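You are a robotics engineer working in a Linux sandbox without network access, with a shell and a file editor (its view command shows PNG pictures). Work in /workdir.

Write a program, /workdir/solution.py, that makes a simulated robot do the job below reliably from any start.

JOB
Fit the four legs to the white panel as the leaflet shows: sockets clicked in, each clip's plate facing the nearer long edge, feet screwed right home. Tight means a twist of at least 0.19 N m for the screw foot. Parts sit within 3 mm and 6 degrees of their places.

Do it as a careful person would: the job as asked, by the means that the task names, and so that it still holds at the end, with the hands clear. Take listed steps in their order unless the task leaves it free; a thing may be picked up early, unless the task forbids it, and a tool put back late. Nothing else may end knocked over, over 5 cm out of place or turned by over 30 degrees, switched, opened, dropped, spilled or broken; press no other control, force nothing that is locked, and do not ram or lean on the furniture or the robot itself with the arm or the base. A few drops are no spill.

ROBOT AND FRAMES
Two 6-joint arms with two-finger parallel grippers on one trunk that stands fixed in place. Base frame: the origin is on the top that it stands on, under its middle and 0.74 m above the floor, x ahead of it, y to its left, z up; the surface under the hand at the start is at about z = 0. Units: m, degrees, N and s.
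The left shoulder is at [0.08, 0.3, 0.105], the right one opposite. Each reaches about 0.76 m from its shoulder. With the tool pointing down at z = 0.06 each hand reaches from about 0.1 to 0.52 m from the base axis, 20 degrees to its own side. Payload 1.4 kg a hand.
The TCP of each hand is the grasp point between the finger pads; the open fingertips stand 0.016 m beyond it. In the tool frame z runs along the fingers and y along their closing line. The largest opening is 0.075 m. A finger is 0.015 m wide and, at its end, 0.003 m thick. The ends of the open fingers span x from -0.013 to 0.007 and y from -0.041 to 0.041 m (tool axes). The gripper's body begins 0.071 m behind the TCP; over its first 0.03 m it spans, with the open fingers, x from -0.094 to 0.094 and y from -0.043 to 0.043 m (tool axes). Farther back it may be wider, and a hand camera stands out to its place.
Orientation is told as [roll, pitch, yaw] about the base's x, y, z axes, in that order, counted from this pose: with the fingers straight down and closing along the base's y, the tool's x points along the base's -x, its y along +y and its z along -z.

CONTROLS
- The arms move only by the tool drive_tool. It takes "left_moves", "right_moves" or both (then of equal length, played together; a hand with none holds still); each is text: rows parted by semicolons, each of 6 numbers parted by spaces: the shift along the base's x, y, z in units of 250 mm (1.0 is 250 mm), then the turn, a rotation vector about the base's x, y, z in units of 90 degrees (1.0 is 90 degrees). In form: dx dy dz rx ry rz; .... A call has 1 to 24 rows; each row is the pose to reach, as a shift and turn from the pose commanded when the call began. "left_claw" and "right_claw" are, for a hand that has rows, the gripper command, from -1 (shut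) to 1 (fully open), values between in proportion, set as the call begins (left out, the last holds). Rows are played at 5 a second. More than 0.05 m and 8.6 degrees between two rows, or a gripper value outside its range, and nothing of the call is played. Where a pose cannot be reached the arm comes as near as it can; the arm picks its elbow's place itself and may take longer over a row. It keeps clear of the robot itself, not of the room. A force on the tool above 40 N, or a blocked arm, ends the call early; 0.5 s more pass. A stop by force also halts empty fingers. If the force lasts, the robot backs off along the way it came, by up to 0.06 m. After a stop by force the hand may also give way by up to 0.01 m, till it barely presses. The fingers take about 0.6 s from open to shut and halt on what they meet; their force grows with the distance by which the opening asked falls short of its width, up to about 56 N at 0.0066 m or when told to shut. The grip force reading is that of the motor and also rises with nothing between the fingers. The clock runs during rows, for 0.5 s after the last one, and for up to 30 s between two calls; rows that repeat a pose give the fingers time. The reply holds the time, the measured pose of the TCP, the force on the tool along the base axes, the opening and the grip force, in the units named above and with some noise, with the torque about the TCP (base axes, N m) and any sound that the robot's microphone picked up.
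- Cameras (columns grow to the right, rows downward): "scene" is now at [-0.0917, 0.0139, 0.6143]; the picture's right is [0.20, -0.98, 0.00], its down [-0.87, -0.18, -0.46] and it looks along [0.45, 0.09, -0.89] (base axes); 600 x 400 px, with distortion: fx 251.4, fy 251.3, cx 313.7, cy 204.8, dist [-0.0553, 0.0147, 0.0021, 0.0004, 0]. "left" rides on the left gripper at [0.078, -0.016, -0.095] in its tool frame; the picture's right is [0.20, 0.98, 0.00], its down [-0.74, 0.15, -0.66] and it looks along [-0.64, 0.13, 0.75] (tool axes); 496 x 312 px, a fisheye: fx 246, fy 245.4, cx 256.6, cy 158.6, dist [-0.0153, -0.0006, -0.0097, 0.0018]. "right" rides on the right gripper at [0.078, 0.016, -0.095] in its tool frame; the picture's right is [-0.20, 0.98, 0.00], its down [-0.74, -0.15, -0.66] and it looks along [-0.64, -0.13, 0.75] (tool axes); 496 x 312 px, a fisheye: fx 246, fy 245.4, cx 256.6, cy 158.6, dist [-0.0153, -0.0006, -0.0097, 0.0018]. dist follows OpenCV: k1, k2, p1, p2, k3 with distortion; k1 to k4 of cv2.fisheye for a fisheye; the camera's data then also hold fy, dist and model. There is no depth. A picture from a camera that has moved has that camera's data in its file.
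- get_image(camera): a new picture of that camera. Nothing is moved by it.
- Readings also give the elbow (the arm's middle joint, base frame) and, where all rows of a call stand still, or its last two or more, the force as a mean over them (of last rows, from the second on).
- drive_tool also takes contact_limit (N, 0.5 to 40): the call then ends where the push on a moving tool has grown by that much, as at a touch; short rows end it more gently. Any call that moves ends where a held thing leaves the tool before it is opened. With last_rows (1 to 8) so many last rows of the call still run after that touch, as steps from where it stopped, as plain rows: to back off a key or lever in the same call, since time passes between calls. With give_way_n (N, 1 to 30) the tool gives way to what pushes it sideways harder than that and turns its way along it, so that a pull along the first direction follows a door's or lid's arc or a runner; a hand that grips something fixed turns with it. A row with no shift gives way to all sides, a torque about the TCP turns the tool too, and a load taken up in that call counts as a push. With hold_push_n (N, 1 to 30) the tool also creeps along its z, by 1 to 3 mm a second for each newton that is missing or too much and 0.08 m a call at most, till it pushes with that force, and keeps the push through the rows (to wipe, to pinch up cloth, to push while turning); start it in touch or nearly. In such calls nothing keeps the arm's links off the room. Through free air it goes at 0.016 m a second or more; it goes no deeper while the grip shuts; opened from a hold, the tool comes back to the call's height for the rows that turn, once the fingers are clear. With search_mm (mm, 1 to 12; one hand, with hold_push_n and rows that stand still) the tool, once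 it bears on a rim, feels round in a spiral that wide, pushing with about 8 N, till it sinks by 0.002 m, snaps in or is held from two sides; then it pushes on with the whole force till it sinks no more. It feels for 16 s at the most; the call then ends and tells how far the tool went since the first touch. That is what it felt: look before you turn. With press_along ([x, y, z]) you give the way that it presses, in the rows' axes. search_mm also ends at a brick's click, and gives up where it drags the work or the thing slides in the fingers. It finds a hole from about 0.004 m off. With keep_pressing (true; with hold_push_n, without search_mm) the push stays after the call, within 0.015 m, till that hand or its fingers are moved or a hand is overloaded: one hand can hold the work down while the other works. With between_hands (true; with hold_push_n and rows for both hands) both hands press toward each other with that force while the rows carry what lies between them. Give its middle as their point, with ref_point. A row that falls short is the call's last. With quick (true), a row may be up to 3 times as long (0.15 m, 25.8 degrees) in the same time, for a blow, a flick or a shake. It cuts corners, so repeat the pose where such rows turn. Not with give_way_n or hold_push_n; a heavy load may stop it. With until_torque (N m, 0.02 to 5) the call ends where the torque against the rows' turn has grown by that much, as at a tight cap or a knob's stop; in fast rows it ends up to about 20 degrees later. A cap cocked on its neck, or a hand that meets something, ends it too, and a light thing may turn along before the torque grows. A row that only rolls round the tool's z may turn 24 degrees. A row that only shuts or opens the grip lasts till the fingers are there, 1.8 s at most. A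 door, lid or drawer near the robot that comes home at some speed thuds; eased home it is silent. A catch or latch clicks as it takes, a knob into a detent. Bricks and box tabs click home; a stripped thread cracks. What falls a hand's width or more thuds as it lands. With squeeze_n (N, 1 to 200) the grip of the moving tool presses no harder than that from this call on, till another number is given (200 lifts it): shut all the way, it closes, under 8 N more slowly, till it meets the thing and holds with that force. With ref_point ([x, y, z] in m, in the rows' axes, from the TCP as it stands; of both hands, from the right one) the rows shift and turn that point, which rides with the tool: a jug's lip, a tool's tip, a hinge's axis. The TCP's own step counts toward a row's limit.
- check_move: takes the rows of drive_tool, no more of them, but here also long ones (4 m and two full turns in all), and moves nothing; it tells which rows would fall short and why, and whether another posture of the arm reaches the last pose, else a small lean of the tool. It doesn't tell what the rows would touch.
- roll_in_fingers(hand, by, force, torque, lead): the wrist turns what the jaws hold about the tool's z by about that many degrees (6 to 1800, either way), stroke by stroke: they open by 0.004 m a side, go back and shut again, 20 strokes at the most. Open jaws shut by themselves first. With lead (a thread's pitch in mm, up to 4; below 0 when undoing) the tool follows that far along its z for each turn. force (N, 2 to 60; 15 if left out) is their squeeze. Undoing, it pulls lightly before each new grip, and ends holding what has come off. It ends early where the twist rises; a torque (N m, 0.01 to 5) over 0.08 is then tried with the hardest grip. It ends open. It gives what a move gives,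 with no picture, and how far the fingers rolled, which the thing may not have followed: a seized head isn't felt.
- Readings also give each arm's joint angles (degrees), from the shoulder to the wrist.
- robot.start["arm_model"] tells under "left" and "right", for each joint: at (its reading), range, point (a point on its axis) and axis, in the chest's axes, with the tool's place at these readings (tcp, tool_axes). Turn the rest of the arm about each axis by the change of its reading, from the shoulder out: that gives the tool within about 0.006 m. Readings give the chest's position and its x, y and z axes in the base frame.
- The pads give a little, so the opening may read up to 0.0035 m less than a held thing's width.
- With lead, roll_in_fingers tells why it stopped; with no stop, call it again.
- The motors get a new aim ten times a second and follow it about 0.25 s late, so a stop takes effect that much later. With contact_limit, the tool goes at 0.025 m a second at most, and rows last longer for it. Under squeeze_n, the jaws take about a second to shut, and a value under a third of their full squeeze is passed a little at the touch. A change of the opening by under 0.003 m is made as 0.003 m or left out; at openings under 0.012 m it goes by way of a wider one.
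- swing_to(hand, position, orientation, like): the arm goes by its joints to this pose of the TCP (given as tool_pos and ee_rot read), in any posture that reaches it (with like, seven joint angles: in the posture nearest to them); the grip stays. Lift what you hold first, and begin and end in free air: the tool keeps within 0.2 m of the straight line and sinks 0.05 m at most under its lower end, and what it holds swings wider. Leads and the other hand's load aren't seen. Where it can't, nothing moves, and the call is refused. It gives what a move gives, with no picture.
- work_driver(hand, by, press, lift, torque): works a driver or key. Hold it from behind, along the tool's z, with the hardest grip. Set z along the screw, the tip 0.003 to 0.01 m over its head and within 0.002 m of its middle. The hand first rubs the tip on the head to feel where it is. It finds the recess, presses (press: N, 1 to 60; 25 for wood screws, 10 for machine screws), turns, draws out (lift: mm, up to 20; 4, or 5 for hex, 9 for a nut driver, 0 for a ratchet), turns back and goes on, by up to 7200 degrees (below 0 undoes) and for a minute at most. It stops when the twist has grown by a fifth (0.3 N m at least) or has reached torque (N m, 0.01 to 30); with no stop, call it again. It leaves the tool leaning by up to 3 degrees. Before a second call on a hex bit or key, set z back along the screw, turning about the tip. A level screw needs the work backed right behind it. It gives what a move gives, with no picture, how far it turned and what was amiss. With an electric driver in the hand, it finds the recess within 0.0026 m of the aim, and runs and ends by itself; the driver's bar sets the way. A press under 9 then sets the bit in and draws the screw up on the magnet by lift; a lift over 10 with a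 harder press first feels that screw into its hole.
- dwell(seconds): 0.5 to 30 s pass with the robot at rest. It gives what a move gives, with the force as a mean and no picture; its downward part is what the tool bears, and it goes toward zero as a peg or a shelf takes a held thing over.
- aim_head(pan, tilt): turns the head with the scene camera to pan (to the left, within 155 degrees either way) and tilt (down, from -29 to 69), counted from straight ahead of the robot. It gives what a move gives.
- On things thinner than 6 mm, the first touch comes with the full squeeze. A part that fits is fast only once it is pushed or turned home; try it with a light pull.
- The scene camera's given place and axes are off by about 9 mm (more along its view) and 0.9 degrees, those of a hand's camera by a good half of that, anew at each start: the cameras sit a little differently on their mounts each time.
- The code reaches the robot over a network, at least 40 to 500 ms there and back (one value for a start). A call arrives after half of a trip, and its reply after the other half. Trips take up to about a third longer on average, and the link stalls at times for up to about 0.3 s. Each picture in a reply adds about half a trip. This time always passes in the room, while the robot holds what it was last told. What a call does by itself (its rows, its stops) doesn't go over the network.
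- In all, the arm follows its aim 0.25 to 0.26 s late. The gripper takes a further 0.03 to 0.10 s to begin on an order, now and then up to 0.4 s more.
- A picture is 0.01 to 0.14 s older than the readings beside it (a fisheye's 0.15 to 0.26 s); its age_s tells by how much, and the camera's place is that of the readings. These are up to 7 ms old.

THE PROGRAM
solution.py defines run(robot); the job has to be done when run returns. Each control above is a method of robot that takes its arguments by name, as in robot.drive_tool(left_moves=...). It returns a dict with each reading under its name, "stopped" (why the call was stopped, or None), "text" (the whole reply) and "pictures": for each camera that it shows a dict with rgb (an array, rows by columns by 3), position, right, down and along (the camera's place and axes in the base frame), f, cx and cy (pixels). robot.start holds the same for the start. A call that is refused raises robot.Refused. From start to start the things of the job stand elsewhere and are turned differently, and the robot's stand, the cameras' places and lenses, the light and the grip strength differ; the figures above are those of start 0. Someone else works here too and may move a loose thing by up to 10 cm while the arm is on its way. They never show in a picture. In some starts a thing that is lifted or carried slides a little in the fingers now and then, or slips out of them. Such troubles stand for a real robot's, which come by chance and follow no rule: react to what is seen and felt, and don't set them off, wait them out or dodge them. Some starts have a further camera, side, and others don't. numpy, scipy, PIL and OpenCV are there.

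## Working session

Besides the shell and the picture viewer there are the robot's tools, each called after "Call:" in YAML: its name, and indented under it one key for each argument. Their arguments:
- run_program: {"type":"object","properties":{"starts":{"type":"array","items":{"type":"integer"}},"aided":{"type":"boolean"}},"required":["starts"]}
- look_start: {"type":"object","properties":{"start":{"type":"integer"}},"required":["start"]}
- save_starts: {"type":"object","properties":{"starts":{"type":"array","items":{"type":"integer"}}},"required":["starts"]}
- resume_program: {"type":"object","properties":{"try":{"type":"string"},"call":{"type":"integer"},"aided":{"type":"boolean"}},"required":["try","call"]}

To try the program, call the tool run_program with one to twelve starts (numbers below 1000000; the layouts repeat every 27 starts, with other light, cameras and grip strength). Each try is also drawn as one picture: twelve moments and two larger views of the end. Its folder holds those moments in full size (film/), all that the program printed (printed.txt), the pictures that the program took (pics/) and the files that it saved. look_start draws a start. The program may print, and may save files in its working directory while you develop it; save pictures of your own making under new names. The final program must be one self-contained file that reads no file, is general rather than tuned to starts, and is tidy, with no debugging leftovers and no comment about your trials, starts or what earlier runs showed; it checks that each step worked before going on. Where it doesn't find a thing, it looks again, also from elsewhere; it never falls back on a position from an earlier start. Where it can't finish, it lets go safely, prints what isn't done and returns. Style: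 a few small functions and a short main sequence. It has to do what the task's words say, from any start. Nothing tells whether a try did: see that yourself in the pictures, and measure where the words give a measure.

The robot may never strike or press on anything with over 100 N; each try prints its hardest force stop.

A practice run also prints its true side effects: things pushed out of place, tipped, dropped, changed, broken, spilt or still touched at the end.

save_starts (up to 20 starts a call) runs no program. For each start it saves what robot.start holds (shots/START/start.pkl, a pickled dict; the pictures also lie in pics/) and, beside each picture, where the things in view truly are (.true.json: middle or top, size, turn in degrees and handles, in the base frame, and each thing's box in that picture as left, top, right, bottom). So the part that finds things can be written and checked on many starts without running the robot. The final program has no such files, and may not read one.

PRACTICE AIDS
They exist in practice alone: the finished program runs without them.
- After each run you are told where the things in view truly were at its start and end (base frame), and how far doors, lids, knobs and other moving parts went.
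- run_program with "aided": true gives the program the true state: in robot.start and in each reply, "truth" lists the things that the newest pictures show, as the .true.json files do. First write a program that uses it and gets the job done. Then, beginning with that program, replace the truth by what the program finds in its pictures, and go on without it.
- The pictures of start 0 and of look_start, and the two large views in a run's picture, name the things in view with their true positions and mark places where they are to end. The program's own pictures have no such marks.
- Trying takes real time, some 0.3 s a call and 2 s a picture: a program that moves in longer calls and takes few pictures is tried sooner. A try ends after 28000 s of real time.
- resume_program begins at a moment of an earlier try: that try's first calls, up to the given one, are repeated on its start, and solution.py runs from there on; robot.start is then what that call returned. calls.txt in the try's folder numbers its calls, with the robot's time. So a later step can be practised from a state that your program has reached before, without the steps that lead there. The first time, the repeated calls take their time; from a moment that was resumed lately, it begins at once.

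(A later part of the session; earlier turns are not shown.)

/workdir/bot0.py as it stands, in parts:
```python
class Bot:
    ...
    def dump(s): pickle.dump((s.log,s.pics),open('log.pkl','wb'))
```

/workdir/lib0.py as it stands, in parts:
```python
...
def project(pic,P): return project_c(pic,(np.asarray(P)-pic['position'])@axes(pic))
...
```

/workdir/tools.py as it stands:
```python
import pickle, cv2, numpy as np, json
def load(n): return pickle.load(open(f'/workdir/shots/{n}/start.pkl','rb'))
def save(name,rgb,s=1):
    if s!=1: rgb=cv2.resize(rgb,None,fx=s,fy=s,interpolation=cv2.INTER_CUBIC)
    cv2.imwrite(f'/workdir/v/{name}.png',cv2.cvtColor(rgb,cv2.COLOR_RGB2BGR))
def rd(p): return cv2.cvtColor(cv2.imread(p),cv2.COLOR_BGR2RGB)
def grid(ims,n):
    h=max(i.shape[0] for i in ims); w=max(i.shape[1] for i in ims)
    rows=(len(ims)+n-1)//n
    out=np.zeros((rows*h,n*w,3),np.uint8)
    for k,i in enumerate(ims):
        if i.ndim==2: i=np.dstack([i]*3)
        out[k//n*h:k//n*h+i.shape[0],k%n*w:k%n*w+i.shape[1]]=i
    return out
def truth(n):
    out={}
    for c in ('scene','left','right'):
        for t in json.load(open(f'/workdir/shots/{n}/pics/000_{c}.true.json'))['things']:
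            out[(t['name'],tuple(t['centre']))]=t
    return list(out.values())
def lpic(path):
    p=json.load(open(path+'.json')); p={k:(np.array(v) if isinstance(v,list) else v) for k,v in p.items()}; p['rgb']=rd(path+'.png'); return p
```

Call:
run_program:
  starts: [0,8,26]
  aided: true

```text
start 0: the program ran to its end; ended at 213 s after 191 calls; force stops 0; side effects: none; picture: runs/005_start0/film.png
truly, at the start (base frame, m): leg tube middle [0.125, 0.189, 0.048], turned -131.0 degrees; plinth clip middle [0.259, -0.095, 0.035], turned -90.0 degrees; leg tube middle [0.393, 0.677, 0.048], turned 156.0 degrees; plinth clip middle [0.262, -0.171, 0.035], turned -80.0 degrees; leg tube middle [0.189, 0.696, 0.048], turned 146.0 degrees; plinth clip middle [0.259, -0.245, 0.035], turned -90.0 degrees; leg tube middle [0.482, 0.544, 0.048], turned 68.0 degrees; plinth clip middle [0.287, -0.333, 0.038], turned 174.0 degrees; leg socket middle [0.293, 0.329, 0.02], turned -53.0 degrees; screw foot middle [0.409, -0.085, 0.02], turned 80.0 degrees; screw foot middle [0.209, -0.016, 0.019], turned 143.0 degrees; leg socket middle [0.357, 0.473, 0.034], turned 44.0 degrees; screw foot middle [0.435, -0.28, 0.019], turned 100.0 degrees; leg socket middle [0.265, 0.62, 0.034], turned -90.0 degrees; screw foot middle [0.369, -0.441, 0.019], turned -101.0 degrees; leaflet middle [0.641, 0.038, 0.133], turned -105.0 degrees
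truly, at the end (base frame, m): leg tube middle [0.125, 0.189, 0.048], turned -131.0 degrees; plinth clip middle [0.259, -0.095, 0.035], turned -90.0 degrees; leg tube middle [0.393, 0.677, 0.048], turned 156.0 degrees; plinth clip middle [0.262, -0.171, 0.035], turned -80.0 degrees; plinth clip middle [0.259, -0.245, 0.035], turned -90.0 degrees; leg tube middle [0.482, 0.544, 0.048], turned 68.0 degrees; plinth clip middle [0.287, -0.333, 0.038], turned 174.0 degrees; leg socket middle [0.293, 0.329, 0.02], turned -53.0 degrees; screw foot middle [0.409, -0.085, 0.02], turned 80.0 degrees; leg socket middle [0.169, 0.42, 0.02], turned 172.0 degrees; screw foot middle [0.209, -0.016, 0.019], turned 143.0 degrees; leg socket middle [0.357, 0.473, 0.034], turned 44.0 degrees; screw foot middle [0.435, -0.28, 0.019], turned 100.0 degrees; leg socket middle [0.265, 0.62, 0.034], turned -90.0 degrees; screw foot middle [0.369, -0.441, 0.019], turned -101.0 degrees
[-1.4443  0.1862  7.5474] [ 0.8142 -0.6438  0.1543] None marg 45
right to [0.2672 0.0124 0.149 ] err [-3.9545  0.9004 -2.9534] [0.2898 0.3415 0.8435] None marg 39
right to [ 0.3703 -0.0092  0.169 ] err [-0.1913 -1.1288  0.9509] [-0.5653 -0.3465 -0.6206] None marg 22
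right to [ 0.2543 -0.1816  0.1841] err [ 5.0068  0.7633 -0.5985] [-0.4963 -0.2065  0.1079] None marg 11
right to [ 0.3832 -0.039   0.1781] err [-7.4763 -2.4429 -2.3476] [0.8191 0.4929 0.5325] None marg 32
right to [ 0.2091 -0.1431  0.1911] err [7.2313 4.4262 1.2679] [ 0.3907 -0.3583 -0.4598] None marg 8
right to [ 0.2708 -0.0302  0.144 ] err [-2.7084 -1.0997  3.1809] [0.0778 0.219  0.3743] None marg 47
right to [ 0.222  -0.0455  0.1649] err [ 0.5474 -1.8729 -4.3854] [-0.164   0.4414 -0.452 ] None marg 27
right to [ 0.2908 -0.0182  0.1608] err [-1.4405 -0.6287  0.93  ] [-0.4566 -1.068   0.4165] None marg 24
right to [ 0.1939 -0.0664  0.1838] err [ 1.7703  3.9007 -1.3269] [0.6842 0.7243 0.0803] None marg 28
right to [ 0.311  -0.0431  0.139 ] err [-1.851  -3.81    2.4105] [ 0.1864 -0.8692 -0.3955] None marg 36
right to [ 0.2346 -0.1678  0.1381] err [ 5.4633  1.2959 -1.7122] [-0.5795 -0.2512 -0.0401] None marg 22
right to [0.2724 0.1291 0.1788] err [-4.9079 -2.7761  4.1407] [0.8665 0.0623 0.2762] None marg 40
right to [0.3146 0.0042 0.1758] err [-0.7533  5.1487 -5.9546] [-0.0709  0.5646  0.3619] None marg 39
right to [ 0.3069 -0.1692  0.1779] err [ 1.0391 -4.698  -3.2116] [-0.4974  0.1657 -1.0992] None marg 25
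right to [ 0.1871 -0.151   0.1532] err [0.314  3.661  8.5317] [ 1.1979 -1.0744  1.0129] None marg 16
right to [ 0.2666 -0.0383  0.1584] err [-1.8804 -4.1276 -5.9336] [-1.6521  0.0065 -0.5494] None marg 41
right to [ 0.2238 -0.1644  0.1585] err [5.6351 3.9633 3.2775] [ 0.4661 -0.7124 -0.4101] None marg 24
right to [ 0.2766 -0.0268  0.1555] err [-4.7334 -1.7417  0.1811] [0.7001 0.5995 0.2634] None marg 22
right to [ 0.3293 -0.0637  0.1875] err [-0.8383  0.992  -1.7788] [ 0.0939  0.0947 -0.056 ] None marg 17
right to [ 0.3289 -0.135   0.1337] err [ 2.4301 -0.3529  0.7499] [-0.8747 -0.1899 -0.6392] None marg 31
right to [0.3924 0.0305 0.1743] err [-0.6246 -0.8152  3.3567] [0.8617 0.0481 0.4112] None marg 31
right to [ 0.2017 -0.0701  0.1634] err [ 4.0523  0.3966 -2.3568] [-0.5513 -0.2767  0.3213] None marg 14
right to [ 0.2082 -0.1788  0.1548] err [-3.5644  2.5807 -1.4822] [0.4357 0.4839 0.3268] None marg 14
right to [ 0.3  -0.35  0.17] err [-7.1 -3.4 -1.5] [ 0.0017  0.5    -0.4   ] None marg 25

start 8: the program ran to its end; ended at 265 s after 191 calls; force stops 0; side effects: none; picture: runs/005_start8/film.png
truly, at the start (base frame, m): leg tube middle [0.361, 0.748, 0.048], turned 137.0 degrees; plinth clip middle [0.259, -0.095, 0.035], turned -90.0 degrees; leg tube middle [0.531, 0.551, 0.048], turned 33.0 degrees; plinth clip middle [0.259, -0.17, 0.035], turned -90.0 degrees; leg tube middle [0.539, 0.398, 0.048], turned -154.0 degrees; plinth clip middle [0.259, -0.245, 0.035], turned -90.0 degrees; leg tube middle [0.523, 0.631, 0.048], turned -78.0 degrees; plinth clip middle [0.252, -0.321, 0.04], turned 90.0 degrees; leg socket middle [0.206, 0.381, 0.022], turned 178.0 degrees; screw foot middle [0.292, -0.022, 0.019], turned -95.0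 degrees; leg socket middle [0.164, 0.533, 0.02], turned -28.0 degrees; screw foot middle [0.117, 0.036, 0.019], turned 131.0 degrees; leg socket middle [0.191, 0.618, 0.02], turned 0.0 degrees; screw foot middle [0.176, -0.41, 0.019], turned 91.0 degrees; leg socket middle [0.261, 0.689, 0.02], turned -15.0 degrees; screw foot middle [0.174, -0.183, 0.019], turned 13.0 degrees
truly, at the end (base frame, m): leg tube middle [0.361, 0.748, 0.048], turned 137.0 degrees; plinth clip middle [0.259, -0.095, 0.035], turned -90.0 degrees; leg tube middle [0.531, 0.551, 0.048], turned 33.0 degrees; plinth clip middle [0.259, -0.17, 0.035], turned -90.0 degrees; leg tube middle [0.539, 0.398, 0.048], turned -154.0 degrees; plinth clip middle [0.259, -0.245, 0.035], turned -90.0 degrees; leg tube middle [0.523, 0.631, 0.048], turned -78.0 degrees; plinth clip middle [0.252, -0.321, 0.04], turned 90.0 degrees; leg socket middle [0.206, 0.381, 0.022], turned 178.0 degrees; screw foot middle [0.292, -0.022, 0.019], turned -95.0 degrees; leg socket middle [0.164, 0.533, 0.02], turned -28.0 degrees; screw foot middle [0.117, 0.036, 0.019], turned 131.0 degrees; leg socket middle [0.191, 0.618, 0.02], turned 0.0 degrees; screw foot middle [0.176, -0.41, 0.019], turned 91.0 degrees; leg socket middle [0.261, 0.689, 0.02], turned -15.0 degrees; screw foot middle [0.174, -0.183, 0.019], turned 13.0 degrees
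.8443 -1.1138  5.4474] [ 0.4201 -0.5704 -0.044 ] None marg 45
right to [0.2672 0.0124 0.149 ] err [-0.8545  1.0004 -2.0534] [ 0.841  -0.1228  0.9461] None marg 39
right to [ 0.3703 -0.0092  0.169 ] err [-0.7913 -2.9288  1.5509] [-0.672  -0.2635 -0.6775] None marg 22
right to [ 0.2543 -0.1816  0.1841] err [ 3.5068  0.2633 -3.5985] [-0.5108 -0.3604  0.18  ] None marg 11
right to [ 0.3832 -0.039   0.1781] err [-3.0763 -0.8429  1.6524] [0.6534 0.8917 0.4497] None marg 32
right to [ 0.2091 -0.1431  0.1911] err [2.8313 5.2262 2.4679] [ 0.1927 -0.4503 -0.0994] None marg 8
right to [ 0.2708 -0.0302  0.144 ] err [-2.4084 -2.8997 -1.5191] [0.0404 0.0302 0.2604] None marg 47
right to [ 0.222  -0.0455  0.1649] err [-1.1526 -0.0729 -2.6854] [-0.1871  0.2611 -0.5353] None marg 27
right to [ 0.2908 -0.0182  0.1608] err [-4.0405 -1.4287 -0.27  ] [-0.3012 -0.6436  0.5305] None marg 24
right to [ 0.1939 -0.0664  0.1838] err [5.0703 4.9007 2.1731] [0.5864 0.1807 0.4005] None marg 28
right to [ 0.311  -0.0431  0.139 ] err [-2.451  -1.01   -0.5895] [ 0.1073 -0.5287 -0.507 ] None marg 36
right to [ 0.2346 -0.1678  0.1381] err [ 5.0633 -0.0041  1.7878] [-0.5264 -0.0578 -0.1394] None marg 22
right to [0.2724 0.1291 0.1788] err [-1.0079 -2.3761  0.4407] [0.3017 0.0437 0.1751] None marg 40
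right to [0.3146 0.0042 0.1758] err [-2.3533  7.3487 -2.5546] [-0.0755 -0.0741  0.3581] None marg 39
right to [ 0.3069 -0.1692  0.1779] err [ 2.4391 -4.998  -4.7116] [-0.465   0.2415 -0.6454] None marg 25
right to [ 0.1871 -0.151   0.1532] err [-1.786  -0.039   6.9317] [ 0.7533 -0.8232  0.4868] None marg 16
right to [ 0.2666 -0.0383  0.1584] err [-2.5804 -3.3276 -4.5336] [-1.3071  0.5961 -0.5052] None marg 41
right to [ 0.2238 -0.1644  0.1585] err [4.2351 5.2633 3.8775] [ 0.5857 -0.8947 -0.3595] None marg 24
right to [ 0.2766 -0.0268  0.1555] err [-3.5334 -4.2417 -2.8189] [0.6154 0.2617 0.4753] None marg 22
right to [ 0.3293 -0.0637  0.1875] err [-1.5383  2.892  -1.9788] [-0.0829  0.1877 -0.2562] None marg 17
right to [ 0.3289 -0.135   0.1337] err [5.2301 0.4471 2.0499] [-0.7234  0.1577 -0.2802] None marg 31
right to [0.3924 0.0305 0.1743] err [-4.2246 -6.8152  2.2567] [ 0.7512 -0.0297 -0.1366] None marg 31
right to [ 0.2017 -0.0701  0.1634] err [ 4.8523  5.9966 -0.9568] [-0.3293 -0.3026  0.5391] None marg 14
right to [ 0.2082 -0.1788  0.1548] err [2.1356 0.6807 2.1178] [ 0.6081 -0.1227  0.3855] None marg 14
right to [ 0.3  -0.35  0.17] err [-9.6  1.1 -3.1] [-0.1782  1.1006 -0.4828] None marg 25

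start 26: the program ran to its end; ended at 219 s after 191 calls; force stops 0; side effects: none; picture: runs/005_start26/film.png
truly, at the start (base frame, m): leg tube middle [0.086, 0.595, 0.048], turned -95.0 degrees; plinth clip middle [0.259, -0.095, 0.035], turned -90.0 degrees; leg tube middle [0.092, 0.501, 0.048], turned 54.0 degrees; plinth clip middle [0.318, -0.167, 0.035], turned -49.0 degrees; leg tube middle [0.419, 0.534, 0.048], turned 33.0 degrees; plinth clip middle [0.259, -0.245, 0.035], turned -90.0 degrees; leg tube middle [0.46, 0.624, 0.048], turned 11.0 degrees; plinth clip middle [0.264, -0.335, 0.038], turned 45.0 degrees; leg socket middle [0.238, 0.328, 0.02], turned 84.0 degrees; screw foot middle [0.125, 0.085, 0.019], turned 126.0 degrees; leg socket middle [0.167, 0.473, 0.02], turned -155.0 degrees; screw foot middle [0.288, -0.019, 0.019], turned 79.0 degrees; leg socket middle [0.265, 0.545, 0.034], turned -90.0 degrees; screw foot middle [0.414, -0.277, 0.02], turned 90.0 degrees; leg socket middle [0.265, 0.62, 0.034], turned -90.0 degrees; screw foot middle [0.368, -0.426, 0.019], turned -122.0 degrees
truly, at the end (base frame, m): plinth clip middle [0.259, -0.095, 0.035], turned -90.0 degrees; plinth clip middle [0.318, -0.167, 0.035], turned -49.0 degrees; leg tube middle [0.419, 0.534, 0.048], turned 33.0 degrees; plinth clip middle [0.259, -0.245, 0.035], turned -90.0 degrees; leg tube middle [0.46, 0.624, 0.048], turned 11.0 degrees; plinth clip middle [0.264, -0.335, 0.038], turned 45.0 degrees; leg socket middle [0.238, 0.328, 0.02], turned 84.0 degrees; screw foot middle [0.125, 0.085, 0.019], turned 126.0 degrees; leg socket middle [0.167, 0.473, 0.02], turned -155.0 degrees; screw foot middle [0.288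, -0.019, 0.019], turned 79.0 degrees; leg socket middle [0.265, 0.545, 0.034], turned -90.0 degrees; screw foot middle [0.414, -0.277, 0.02], turned 90.0 degrees; leg socket middle [0.265, 0.62, 0.034], turned -90.0 degrees; screw foot middle [0.368, -0.426, 0.019], turned -122.0 degrees; leaflet middle [0.611, 0.234, 0.133], turned -75.0 degrees
8.2474] [ 1.1911 -0.7998 -0.0041] None marg 45
right to [0.2672 0.0124 0.149 ] err [-0.2545  2.2004 -0.6534] [0.2269 0.664  0.7906] None marg 39
right to [ 0.3703 -0.0092  0.169 ] err [-1.4913 -1.0288 -2.0491] [-0.1225 -0.8558 -0.4808] None marg 22
right to [ 0.2543 -0.1816  0.1841] err [ 1.8068  2.6633 -1.8985] [-0.7337  0.4368  0.5183] None marg 11
right to [ 0.3832 -0.039   0.1781] err [-1.6763 -4.0429  2.9524] [0.9819 0.0161 0.1501] None marg 32
right to [ 0.2091 -0.1431  0.1911] err [ 2.3313  3.3262 -3.6321] [-0.2109  0.0052 -0.3984] None marg 8
right to [ 0.2708 -0.0302  0.144 ] err [-1.1084 -1.6997  4.0809] [ 0.115  -0.4814  0.3311] None marg 47
right to [ 0.222  -0.0455  0.1649] err [-0.0526  1.0271 -4.6854] [-0.0637  0.4288 -0.7516] None marg 27
right to [ 0.2908 -0.0182  0.1608] err [-1.2405  0.6713  2.93  ] [-0.2661 -0.8486  0.9441] None marg 24
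right to [ 0.1939 -0.0664  0.1838] err [ 1.2703  1.5007 -1.8269] [ 0.9415  0.6893 -0.0363] None marg 28
right to [ 0.311  -0.0431  0.139 ] err [-1.151  -2.11    0.7105] [ 0.1191 -0.7969 -0.0951] None marg 36
right to [ 0.2346 -0.1678  0.1381] err [ 1.9633  1.7959 -0.0122] [-0.4081 -0.1161 -0.2898] None marg 22
right to [0.2724 0.1291 0.1788] err [-0.5079 -3.5761  3.6407] [ 0.7032 -0.1113  0.396 ] None marg 40
right to [0.3146 0.0042 0.1758] err [-1.6533  5.8487 -5.2546] [-0.693   0.7128  0.1591] None marg 39
right to [ 0.3069 -0.1692  0.1779] err [ 1.0391 -2.198   0.9884] [-0.0968  0.0854 -0.6453] None marg 25
right to [ 0.1871 -0.151   0.1532] err [1.714  0.061  0.8317] [ 0.7268 -0.5501 -0.0607] None marg 16
right to [ 0.2666 -0.0383  0.1584] err [-3.2804 -3.4276 -2.3336] [-0.9477  0.0394 -0.1006] None marg 41
right to [ 0.2238 -0.1644  0.1585] err [3.7351 2.2633 1.5775] [ 0.4686 -0.7107 -0.0101] None marg 24
right to [ 0.2766 -0.0268  0.1555] err [-1.3334 -1.1417  0.9811] [0.4128 0.3479 0.1445] None marg 22
right to [ 0.3293 -0.0637  0.1875] err [-4.0383  1.292  -1.2788] [-0.0824  0.1879 -0.5562] None marg 17
right to [ 0.3289 -0.135   0.1337] err [ 2.9301  0.3471 -1.7501] [-0.7235  0.1571 -0.1802] None marg 31
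right to [0.3924 0.0305 0.1743] err [ 0.2754 -1.4152  5.5567] [ 1.2359 -0.179   0.1157] None marg 31
right to [ 0.2017 -0.0701  0.1634] err [ 2.5523  1.3966 -4.2568] [-0.3606 -0.166   0.558 ] None marg 14
right to [ 0.2082 -0.1788  0.1548] err [-4.8644 -1.1193  1.4178] [-0.1947  0.5428  0.7174] None marg 14
right to [ 0.3  -0.35  0.17] err [-4.4 -0.7 -3.8] [ 0.0906 -0.0002 -0.1577] None marg 25
```

```bash
cd /workdir; ls runs; head -40 runs/005_start0/printed.txt
```

```text
002_start1
004_start0
005_start0
005_start26
005_start8
left to [0.3  0.28 0.17] err [1.4 0.9 1.9] [-0.271  -0.3005  0.0725] None marg 25
[1, 0, 0]
[[ 0.   0.3  0.   1.5  0.1  0.2  0.   1.1]
 [-0.2  0.1 -0.3  0.2 -0.8  0.4  0.  -0.3]
 [-0.1 -0.5 -1.1 -0.9  0.2 -0.4  0.  -1.1]]
[-1, 0, 0]
[[ 0.   0.  -0.1  0.  -0.2 -0.4 -0.4 -0.2]
 [ 0.2  0.  -0.1 -0.2  0.1  0.1 -0.2  0. ]
 [ 0.   0.1 -0.1  0.1  0.9  0.9  1.   0. ]]
[0, 1, 0]
[[ 0.  -0.2 -0.2 -0.3  0.2 -0.1  0.1 -0.2]
 [ 0.   0.5  0.7  1.3  1.6  0.8  1.2  0.8]
 [ 0.   0.2  0.1 -0.1  0.3  0.   0.   0.1]]
[0, -1, 0]
[[ 0.  -0.1 -0.1 -0.2 -0.1 -0.1 -0.1 -0.1]
 [ 0.1 -0.8 -0.6 -0.5 -1.1 -1.3 -1.1 -0.2]
 [ 0.  -0.1  0.1 -0.2  0.2 -0.4  0.1  0. ]]
[0, 0, 1]
[[-0.3 -1.  -0.2 -0.4  0.   0.  -0.3 -0.4]
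 [ 0.  -1.4  0.  -0.1  0.  -0.1  0.2  0.1]
 [-0.2  0.   0.1  1.   0.   1.8  1.3  1. ]]
[0, 0, -1]
[[ 0.   0.1  0.2  0.3 -0.1 -0.4 -0.1  1. ]
 [ 0.   0.1 -0.1 -0.4  0.2  0.2 -0.5  0.2]
 [ 0.  -0.1  0.   0.2 -1.4 -1.8 -1.2 -1. ]]
left to [0.3028 0.3942 0.1387] err [-1.7372 -1.0411 -2.9952] [ 0.0294 -0.2575  0.0105] None marg 11
left to [0.1895 0.1749 0.1686] err [ 0.3977  0.0336 -0.0369] [-0.007   0.2287 -0.3531] None marg 17
left to [0.2054 0.2292 0.1611] err [2.2789 1.1568 3.1597] [ 0.3821 -0.2502  0.4956] None marg 17
left to [0.3301 0.2607 0.1745] err [-1.6628  0.7161 -2.9449] [ 0.4095  0.089  -0.0565] None marg 15
left to [0.2716 0.162  0.1266] err [ 0.8417 -1.1775  3.1113] [-0.1388 -0.0564 -0.3067] None marg 43
left to [0.267  0.2956 0.1275] err [-0.9472  0.0898 -2.716 ] [-0.2455 -0.1044  0.3827] None marg 14
left to [0.217  0.1654 0.1387] err [1.2551 1.1423 1.4197] [-0.0061  0.4405 -0.2911] None marg 19
left to [0.2083 0.0873 0.1339] err [-0.6453  1.0628  0.8092] [-0.128  -0.4142  0.2358] None marg 17
left to [0.2319 0.1156 0.169 ] err [-1.2489 -2.2181 -4.8078] [ 0.4713  0.7173 -0.5632] None marg 15
left to [0.2117 0.1011 0.1572] err [-0.0229  1.5001  1.3765] [-0.3999 -0.2481  0.2593] None marg 13
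left to [0.3316 0.2205 0.128 ] err [ 0.8795 -2.2196  4.6523] [-0.2521 -0.4729  0.1209] None marg 44
left to [0.3409 0.2603 0.1406] err [-0.8736 -0.0884 -2.9555] [-0.1066  0.1104  0.1596] None marg 10
left to [0.2465 0.1862 0.178 ] err [ 1.688   1.7345 -1.9538] [-0.0722  0.8753 -0.4441] None marg 11
left to [ 0.1957 -0.0729  0.1451] err [-2.4717 -0.2317  2.9171] [-0.2057 -0.2498  0.333 ] None marg 12
left to [0.2312 0.3049 0.1514] err [-0.8595 -2.3618 -2.9956] [ 0.6893 -0.5821  0.1627] None marg 13
```

```bash
cd /workdir; python3 -c "
from lib0 import *
from tools import *
ims=[]
for n,ks in ((0,(0,6,12,48)),(8,(3,9,20,52)),(26,(4,30,37,60))):
    log,pics=pickle.load(open(f'runs/005_start{n}/log.pkl','rb'))
    for k in ks:
        p=pics[k]; im=p['rgb'].copy()
        for u in project(p,np.array([0.35,0.15,0.018])+np.array([[.07,.1,0],[.07,-.1,0],[-.07,.1,0],[-.07,-.1,0],[.12,.15,0],[-.12,.15,0],[.12,-.15,0],[-.12,-.15,0]])): cv2.circle(im,tuple(np.int32(u)),2,(255,0,0),-1)
        ims.append(im)
save('a',grid(ims,4))
"
```

```text
(no output)
```

View /workdir/v/a.png

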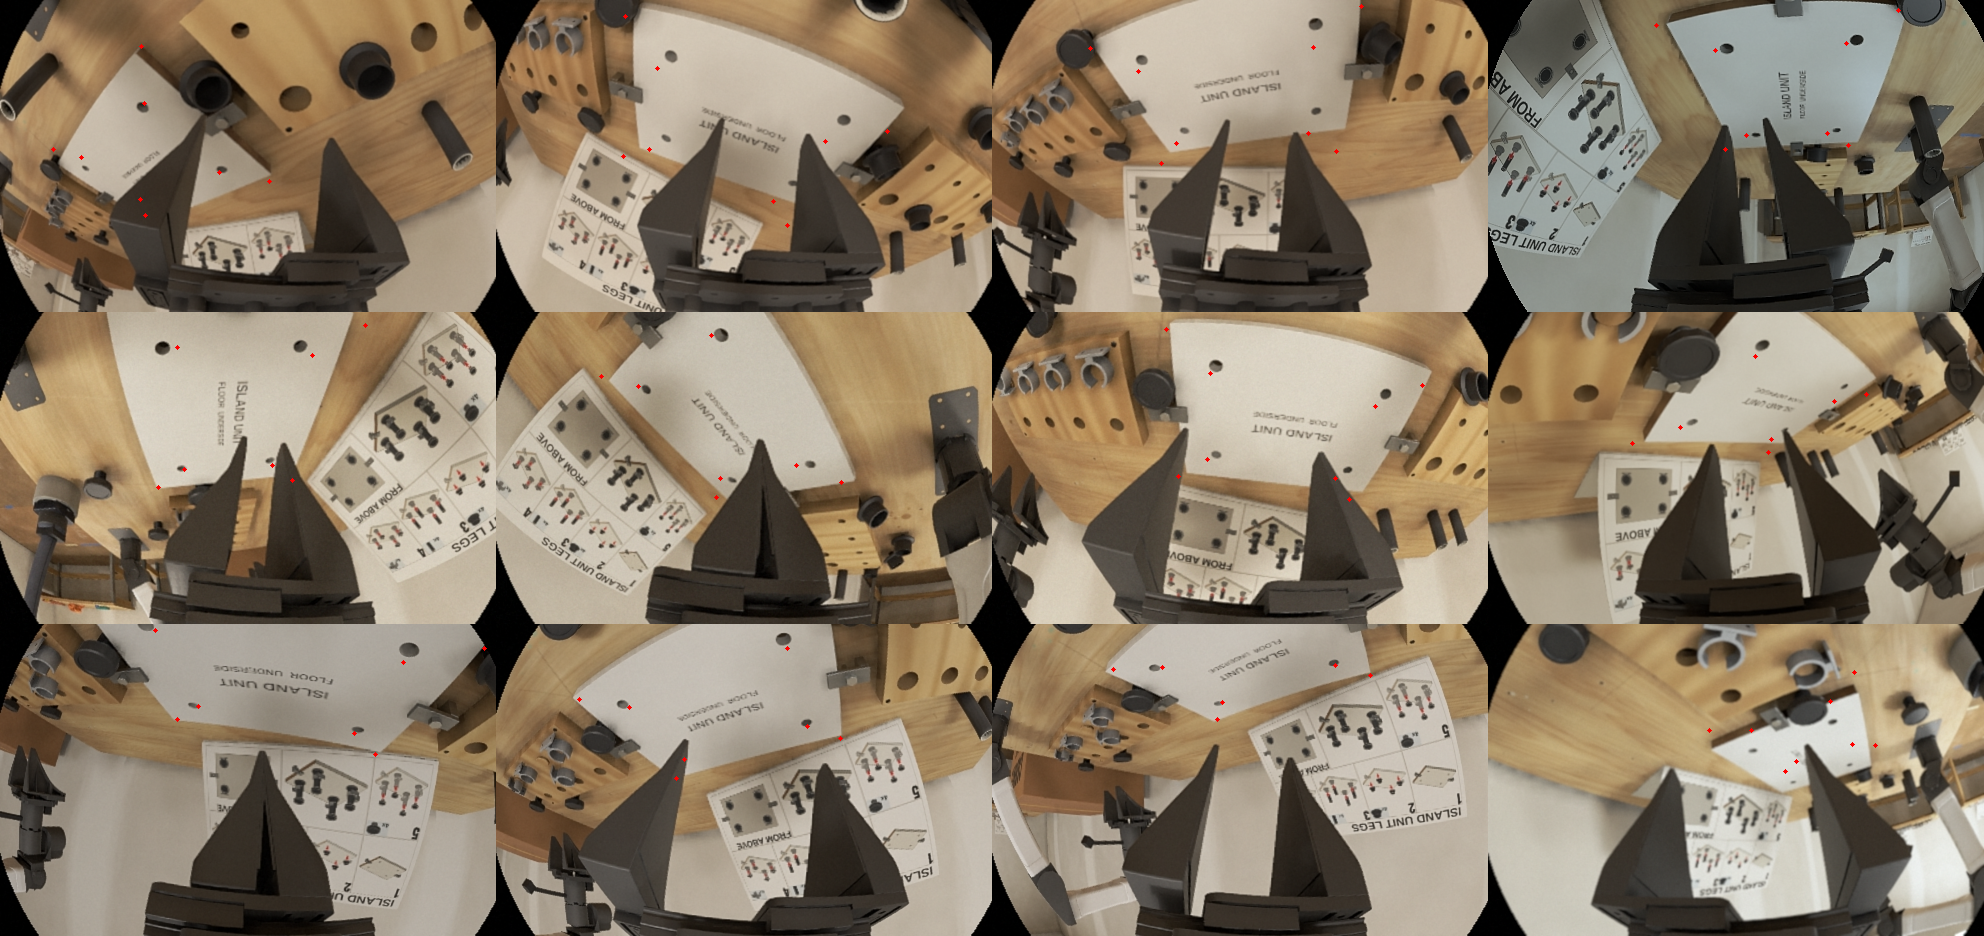

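```bash
cd /workdir; cat > cal1.py <<'E'
from lib0 import *
from tools import *
from scipy.optimize import least_squares
from scipy import ndimage as ndi
import sys
ZP=0.018
C=np.array([0.35,0.15,ZP]); H=C+np.array([[.07,.1,0],[.07,-.1,0],[-.07,.1,0],[-.07,-.1,0]])
def blobs(p):
    b=p['rgb'][...,2].astype(np.float32); r=p['rgb'][...,0].astype(np.float32)
    cl=cv2.morphologyEx(cv2.GaussianBlur(b,(0,0),0.8),cv2.MORPH_CLOSE,cv2.getStructuringElement(cv2.MORPH_ELLIPSE,(29,29)))
    m=(b<0.72*cl).astype(np.uint8)
    n,lab,st,ce=cv2.connectedComponentsWithStats(m); out=[]
    for i in range(1,n):
        if not 12<st[i,4]<600 or st[i,4]<0.55*st[i,2]*st[i,3]: continue
        if st[i,0]<1 or st[i,1]<1: continue
        ring=(cv2.dilate((lab==i).astype(np.uint8),np.ones((11,11)))>0)&~(cv2.dilate((lab==i).astype(np.uint8),np.ones((5,5)))>0)
        if b[ring].std()/b[ring].mean()>0.06 or b[ring].mean()/r[ring].mean()<0.8: continue
        out.append(ce[i])
    return np.array(out).reshape(-1,2)
def moved(p,x):
    R=Rot.from_rotvec(x[3:]).as_matrix()
    return dict(p,position=p['position']+x[:3],**{k:R@p[k] for k in ('right','down','along')})
def samp(g,uv): return ndi.map_coordinates(g,[uv[...,1],uv[...,0]],order=1,mode='nearest')
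def model():
    P=[];N=[];K=[]
    a=np.linspace(0,2*np.pi,16,endpoint=False); u=np.c_[np.cos(a),np.sin(a),a*0]
    for h in H: P+=list(h+0.0062*u); N+=list(-u); K+=[0]*16
    for s in (1,-1):
        for y in np.linspace(-0.14,0.14,29): P.append(C+[s*0.12,y,0]); N.append([s,0,0]); K.append(1)
        for x in np.linspace(-0.11,0.11,23):
            if abs(x)>0.025: P.append(C+[x,s*0.15,0]); N.append([0,s,0]); K.append(2)
    return np.array(P),np.array(N,float),np.array(K)
P,N,K=model()
def hits(p,reach):
    g=cv2.GaussianBlur(p['rgb'][...,2].astype(np.float32),(0,0),0.7)
    uv=project(p,P); t=project(p,P+1e-4*np.cross(N,[0,0,1]))-uv; n=np.c_[t[:,1],-t[:,0]]; n/=np.linalg.norm(n,axis=1)[:,None]
    n*=np.sign(((project(p,P+1e-4*N)-uv)*n).sum(1))[:,None]
    s=np.arange(-reach-1,reach+1.01,0.5); v=samp(g,uv[:,None]+s[None,:,None]*n[:,None])
    d=v[:,:-2]-v[:,2:]; k=d[:,1:-1].argmax(1)+1; i=np.arange(len(k))
    a,b,c=d[i,k-1],d[i,k],d[i,k+1]; off=s[k+1]+0.5*np.clip(0.5*(a-c)/(a-2*b+c-1e-9),-1,1)
    ok=(b>8)&(uv>3).all(1)&(uv<[492,308]).all(1)&((K!=1)|(((p['position']-P)*N).sum(1)<0))
    return ok,uv+off[:,None]*n,n
def fit(p):
    B=blobs(p); uv=project(p,H)
    if len(B)<3: return
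    best=None
    for b in B:
        for u in uv:
            if np.linalg.norm(b-u)>45: continue
            D=np.linalg.norm((uv+b-u)[:,None]-B[None],axis=2); sc=np.minimum(D.min(1),20).sum()+0.1*np.linalg.norm(b-u)
            if best is None or sc<best[0]: best=(sc,D.min(1)<20,D.argmin(1))
    if best is None or best[1].sum()<3: return
    ok,j=best[1:]
    x=least_squares(lambda x:np.r_[(project(moved(p,x),H[ok])-B[j[ok]]).ravel(),x/[.02,.02,.02,.1,.1,.1]],np.zeros(6)).x
    for reach in (5,3,2):
        o,q,n=hits(moved(p,x),reach)
        if o.sum()<50: return
        r=least_squares(lambda x:((project(moved(p,x),P[o])-q[o])*n[o]).sum(1),x,loss='cauchy',f_scale=0.4,x_scale=0.01); x=r.x
    cov=np.linalg.inv(r.jac.T@r.jac)*0.3**2
    return x,np.median(abs(r.fun)),o.sum(),np.sqrt(np.diag(cov)),[np.median(r.fun[K[o]==k]) if (K[o]==k).any() else 0 for k in range(3)]
if __name__=='__main__':
  for n in (0,8,26):
    log,pics=pickle.load(open(f'runs/005_start{n}/log.pkl','rb')); out=[]
    for k,p in enumerate(pics):
        f=fit(p)
        if f is None: continue
        if f[1]<0.35: out.append((k,p['hand'],p['reading'],{k:v for k,v in p.items() if k not in('rgb','truth')},f[0],f[3]))
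        if n==0: print(k,p['hand'][0],np.round(f[0][:3]*1000,1),np.round(np.degrees(f[0][3:]),1),'%.2f %d'%f[1:3],np.round(f[3]*[1e3,1e3,1e3,57,57,57],2),np.round(f[4],2))
    print(n,len(out)); pickle.dump(out,open(f'cal_{n}.pkl','wb'))
E
python3 cal1.py
```

```text
0 l [ 5.9  1.6 10.4] [ 3.  -1.8 -4.1] 0.13 121 [0.62 0.24 0.77 0.08 0.12 0.06] [ 0.4   0.01 -0.01]
2 l [ 4.4 -5.7  5.2] [ 2.5 -3.5 -2.8] 0.20 128 [0.43 0.63 0.43 0.08 0.07 0.07] [ 0.35 -0.07  0.02]
3 l [ 7.9 -0.5 15.3] [ 2.9 -3.7 -3.3] 0.15 132 [0.64 0.32 0.33 0.06 0.11 0.05] [ 0.39 -0.   -0.04]
4 l [ 5.  -6.9  5. ] [ 2.8 -3.7 -1.5] 0.22 107 [0.36 0.7  0.31 0.08 0.07 0.1 ] [ 0.43 -0.01  0.1 ]
6 l [ 6.6 -6.3  4.1] [ 1.6 -3.8 -3.4] 0.22 108 [0.34 0.75 0.28 0.1  0.06 0.09] [0.6  0.01 0.02]
10 l [ 2.7 -2.8  7.9] [ 3.3 -3.9 -1.9] 0.21 114 [0.76 0.87 0.39 0.11 0.09 0.15] [ 0.63  0.03 -0.01]
12 l [ 6.7 -5.9  5.6] [ 1.8 -3.3 -3.3] 0.24 125 [0.39 0.72 0.35 0.1  0.07 0.07] [ 0.5  -0.03  0.06]
14 l [4.8 0.4 7.2] [ 3.5 -2.5 -3.4] 0.16 123 [0.49 0.37 0.6  0.08 0.07 0.06] [ 0.38 -0.01 -0.01]
16 l [1.3 2.  9.8] [ 4.4 -2.6 -2.1] 0.17 144 [0.51 0.29 0.45 0.05 0.08 0.07] [ 0.41 -0.01 -0.01]
17 l [ 6.7 -7.7  3.7] [ 1.8 -4.  -3.3] 0.26 99 [0.4  0.92 0.35 0.13 0.08 0.08] [ 0.55 -0.    0.04]
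20 l [  4.8 -10.    3.5] [ 1.2 -3.7 -3.7] 0.26 120 [0.45 0.75 0.44 0.11 0.08 0.08] [ 0.5  -0.01  0.03]
29 l [ 3.7  4.6 11.3] [ 4.2 -2.5 -3. ] 0.15 152 [0.62 0.23 0.38 0.05 0.09 0.06] [ 0.35 -0.02  0.01]
32 l [7.  5.6 6.5] [ 3.6 -2.9 -3.6] 0.18 123 [0.42 0.27 0.63 0.06 0.07 0.07] [ 0.33 -0.01 -0.02]
34 l [3.8 0.6 9.7] [ 3.5 -1.8 -3.4] 0.18 129 [0.78 0.37 0.82 0.09 0.1  0.07] [ 0.36  0.   -0.04]
36 l [ 5.1  2.3 10.3] [ 3.3 -4.1 -2.6] 0.15 117 [0.76 0.78 0.6  0.1  0.11 0.09] [ 0.33 -0.   -0.02]
38 l [3.4 0.6 5.7] [ 3.8 -3.6 -2.2] 0.17 104 [1.21 1.08 0.52 0.12 0.11 0.19] [ 0.43 -0.   -0.03]
42 l [ 6.6 -5.7  6.1] [ 1.7 -3.2 -3.6] 0.25 120 [0.46 0.71 0.42 0.09 0.07 0.07] [ 0.43 -0.01  0.06]
45 r [12.9  0.6  1.5] [ 0.6  0.8 -1.2] 0.12 120 [0.8  0.32 0.5  0.06 0.11 0.08] [0.39 0.02 0.  ]
46 r [11.8  0.1  2. ] [ 0.3  0.8 -1.4] 0.17 153 [0.56 0.17 0.29 0.04 0.08 0.06] [ 0.51 -0.01  0.01]
47 r [11.   0.8  1.5] [ 0.1  0.5 -1.2] 0.20 120 [0.38 0.29 0.57 0.06 0.07 0.06] [ 0.49 -0.06 -0.01]
48 r [11.5  1.5  1.2] [ 0.2  0.9 -1.2] 0.23 146 [0.67 0.22 0.28 0.05 0.11 0.06] [ 0.6  -0.    0.01]
50 r [11.5 -0.7  2.2] [ 0.3  1.  -1.2] 0.14 138 [0.64 0.33 0.33 0.05 0.1  0.06] [ 0.49 -0.   -0.04]
51 r [11.4  2.   1.8] [ 0.2  0.7 -1.6] 0.18 98 [1.01 0.58 1.16 0.1  0.11 0.11] [ 0.3   0.02 -0.03]
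52 r [16.2 -0.2  1.7] [ 0.2  0.9 -1.1] 0.22 119 [0.46 0.29 0.61 0.06 0.07 0.07] [ 0.42  0.   -0.03]
54 r [12.8  1.4  2.2] [-0.1  0.7 -1.2] 0.19 128 [0.64 0.2  0.62 0.07 0.12 0.06] [ 0.67 -0.01  0.01]
55 r [17.3 -0.7 -0.2] [ 0.3  0.4 -1. ] 0.15 126 [0.58 0.42 0.71 0.07 0.07 0.08] [ 0.32 -0.03  0.01]
56 r [13.4  1.4  1.9] [ 0.2  0.6 -1.3] 0.19 141 [0.6  0.23 0.51 0.05 0.09 0.07] [0.49 0.   0.01]
59 r [10.4  2.4  1.4] [ 0.2  0.3 -1. ] 0.15 104 [1.23 0.9  0.59 0.11 0.1  0.18] [ 0.53  0.02 -0.  ]
62 r [9.7 1.6 1.7] [ 0.1  0.7 -1.1] 0.21 124 [0.53 0.34 0.65 0.06 0.08 0.07] [ 0.37 -0.    0.02]
64 r [16.8  0.9  0.5] [ 0.2  0.5 -1.4] 0.19 121 [0.45 0.23 0.67 0.07 0.08 0.06] [ 0.42 -0.03  0.01]
65 r [12.   3.1  0.5] [ 0.5  0.4 -1.1] 0.15 126 [0.81 0.24 0.73 0.09 0.14 0.06] [ 0.76 -0.   -0.  ]
66 r [12.1  2.9  1.8] [ 0.4  0.3 -1.5] 0.18 129 [0.78 0.3  0.45 0.05 0.09 0.08] [0.48 0.01 0.  ]
69 r [15.5  4.   0.4] [ 0.3  0.1 -1.3] 0.16 123 [0.92 0.61 1.07 0.08 0.08 0.1 ] [0.26 0.   0.02]
0 33
8 53
26 49
```

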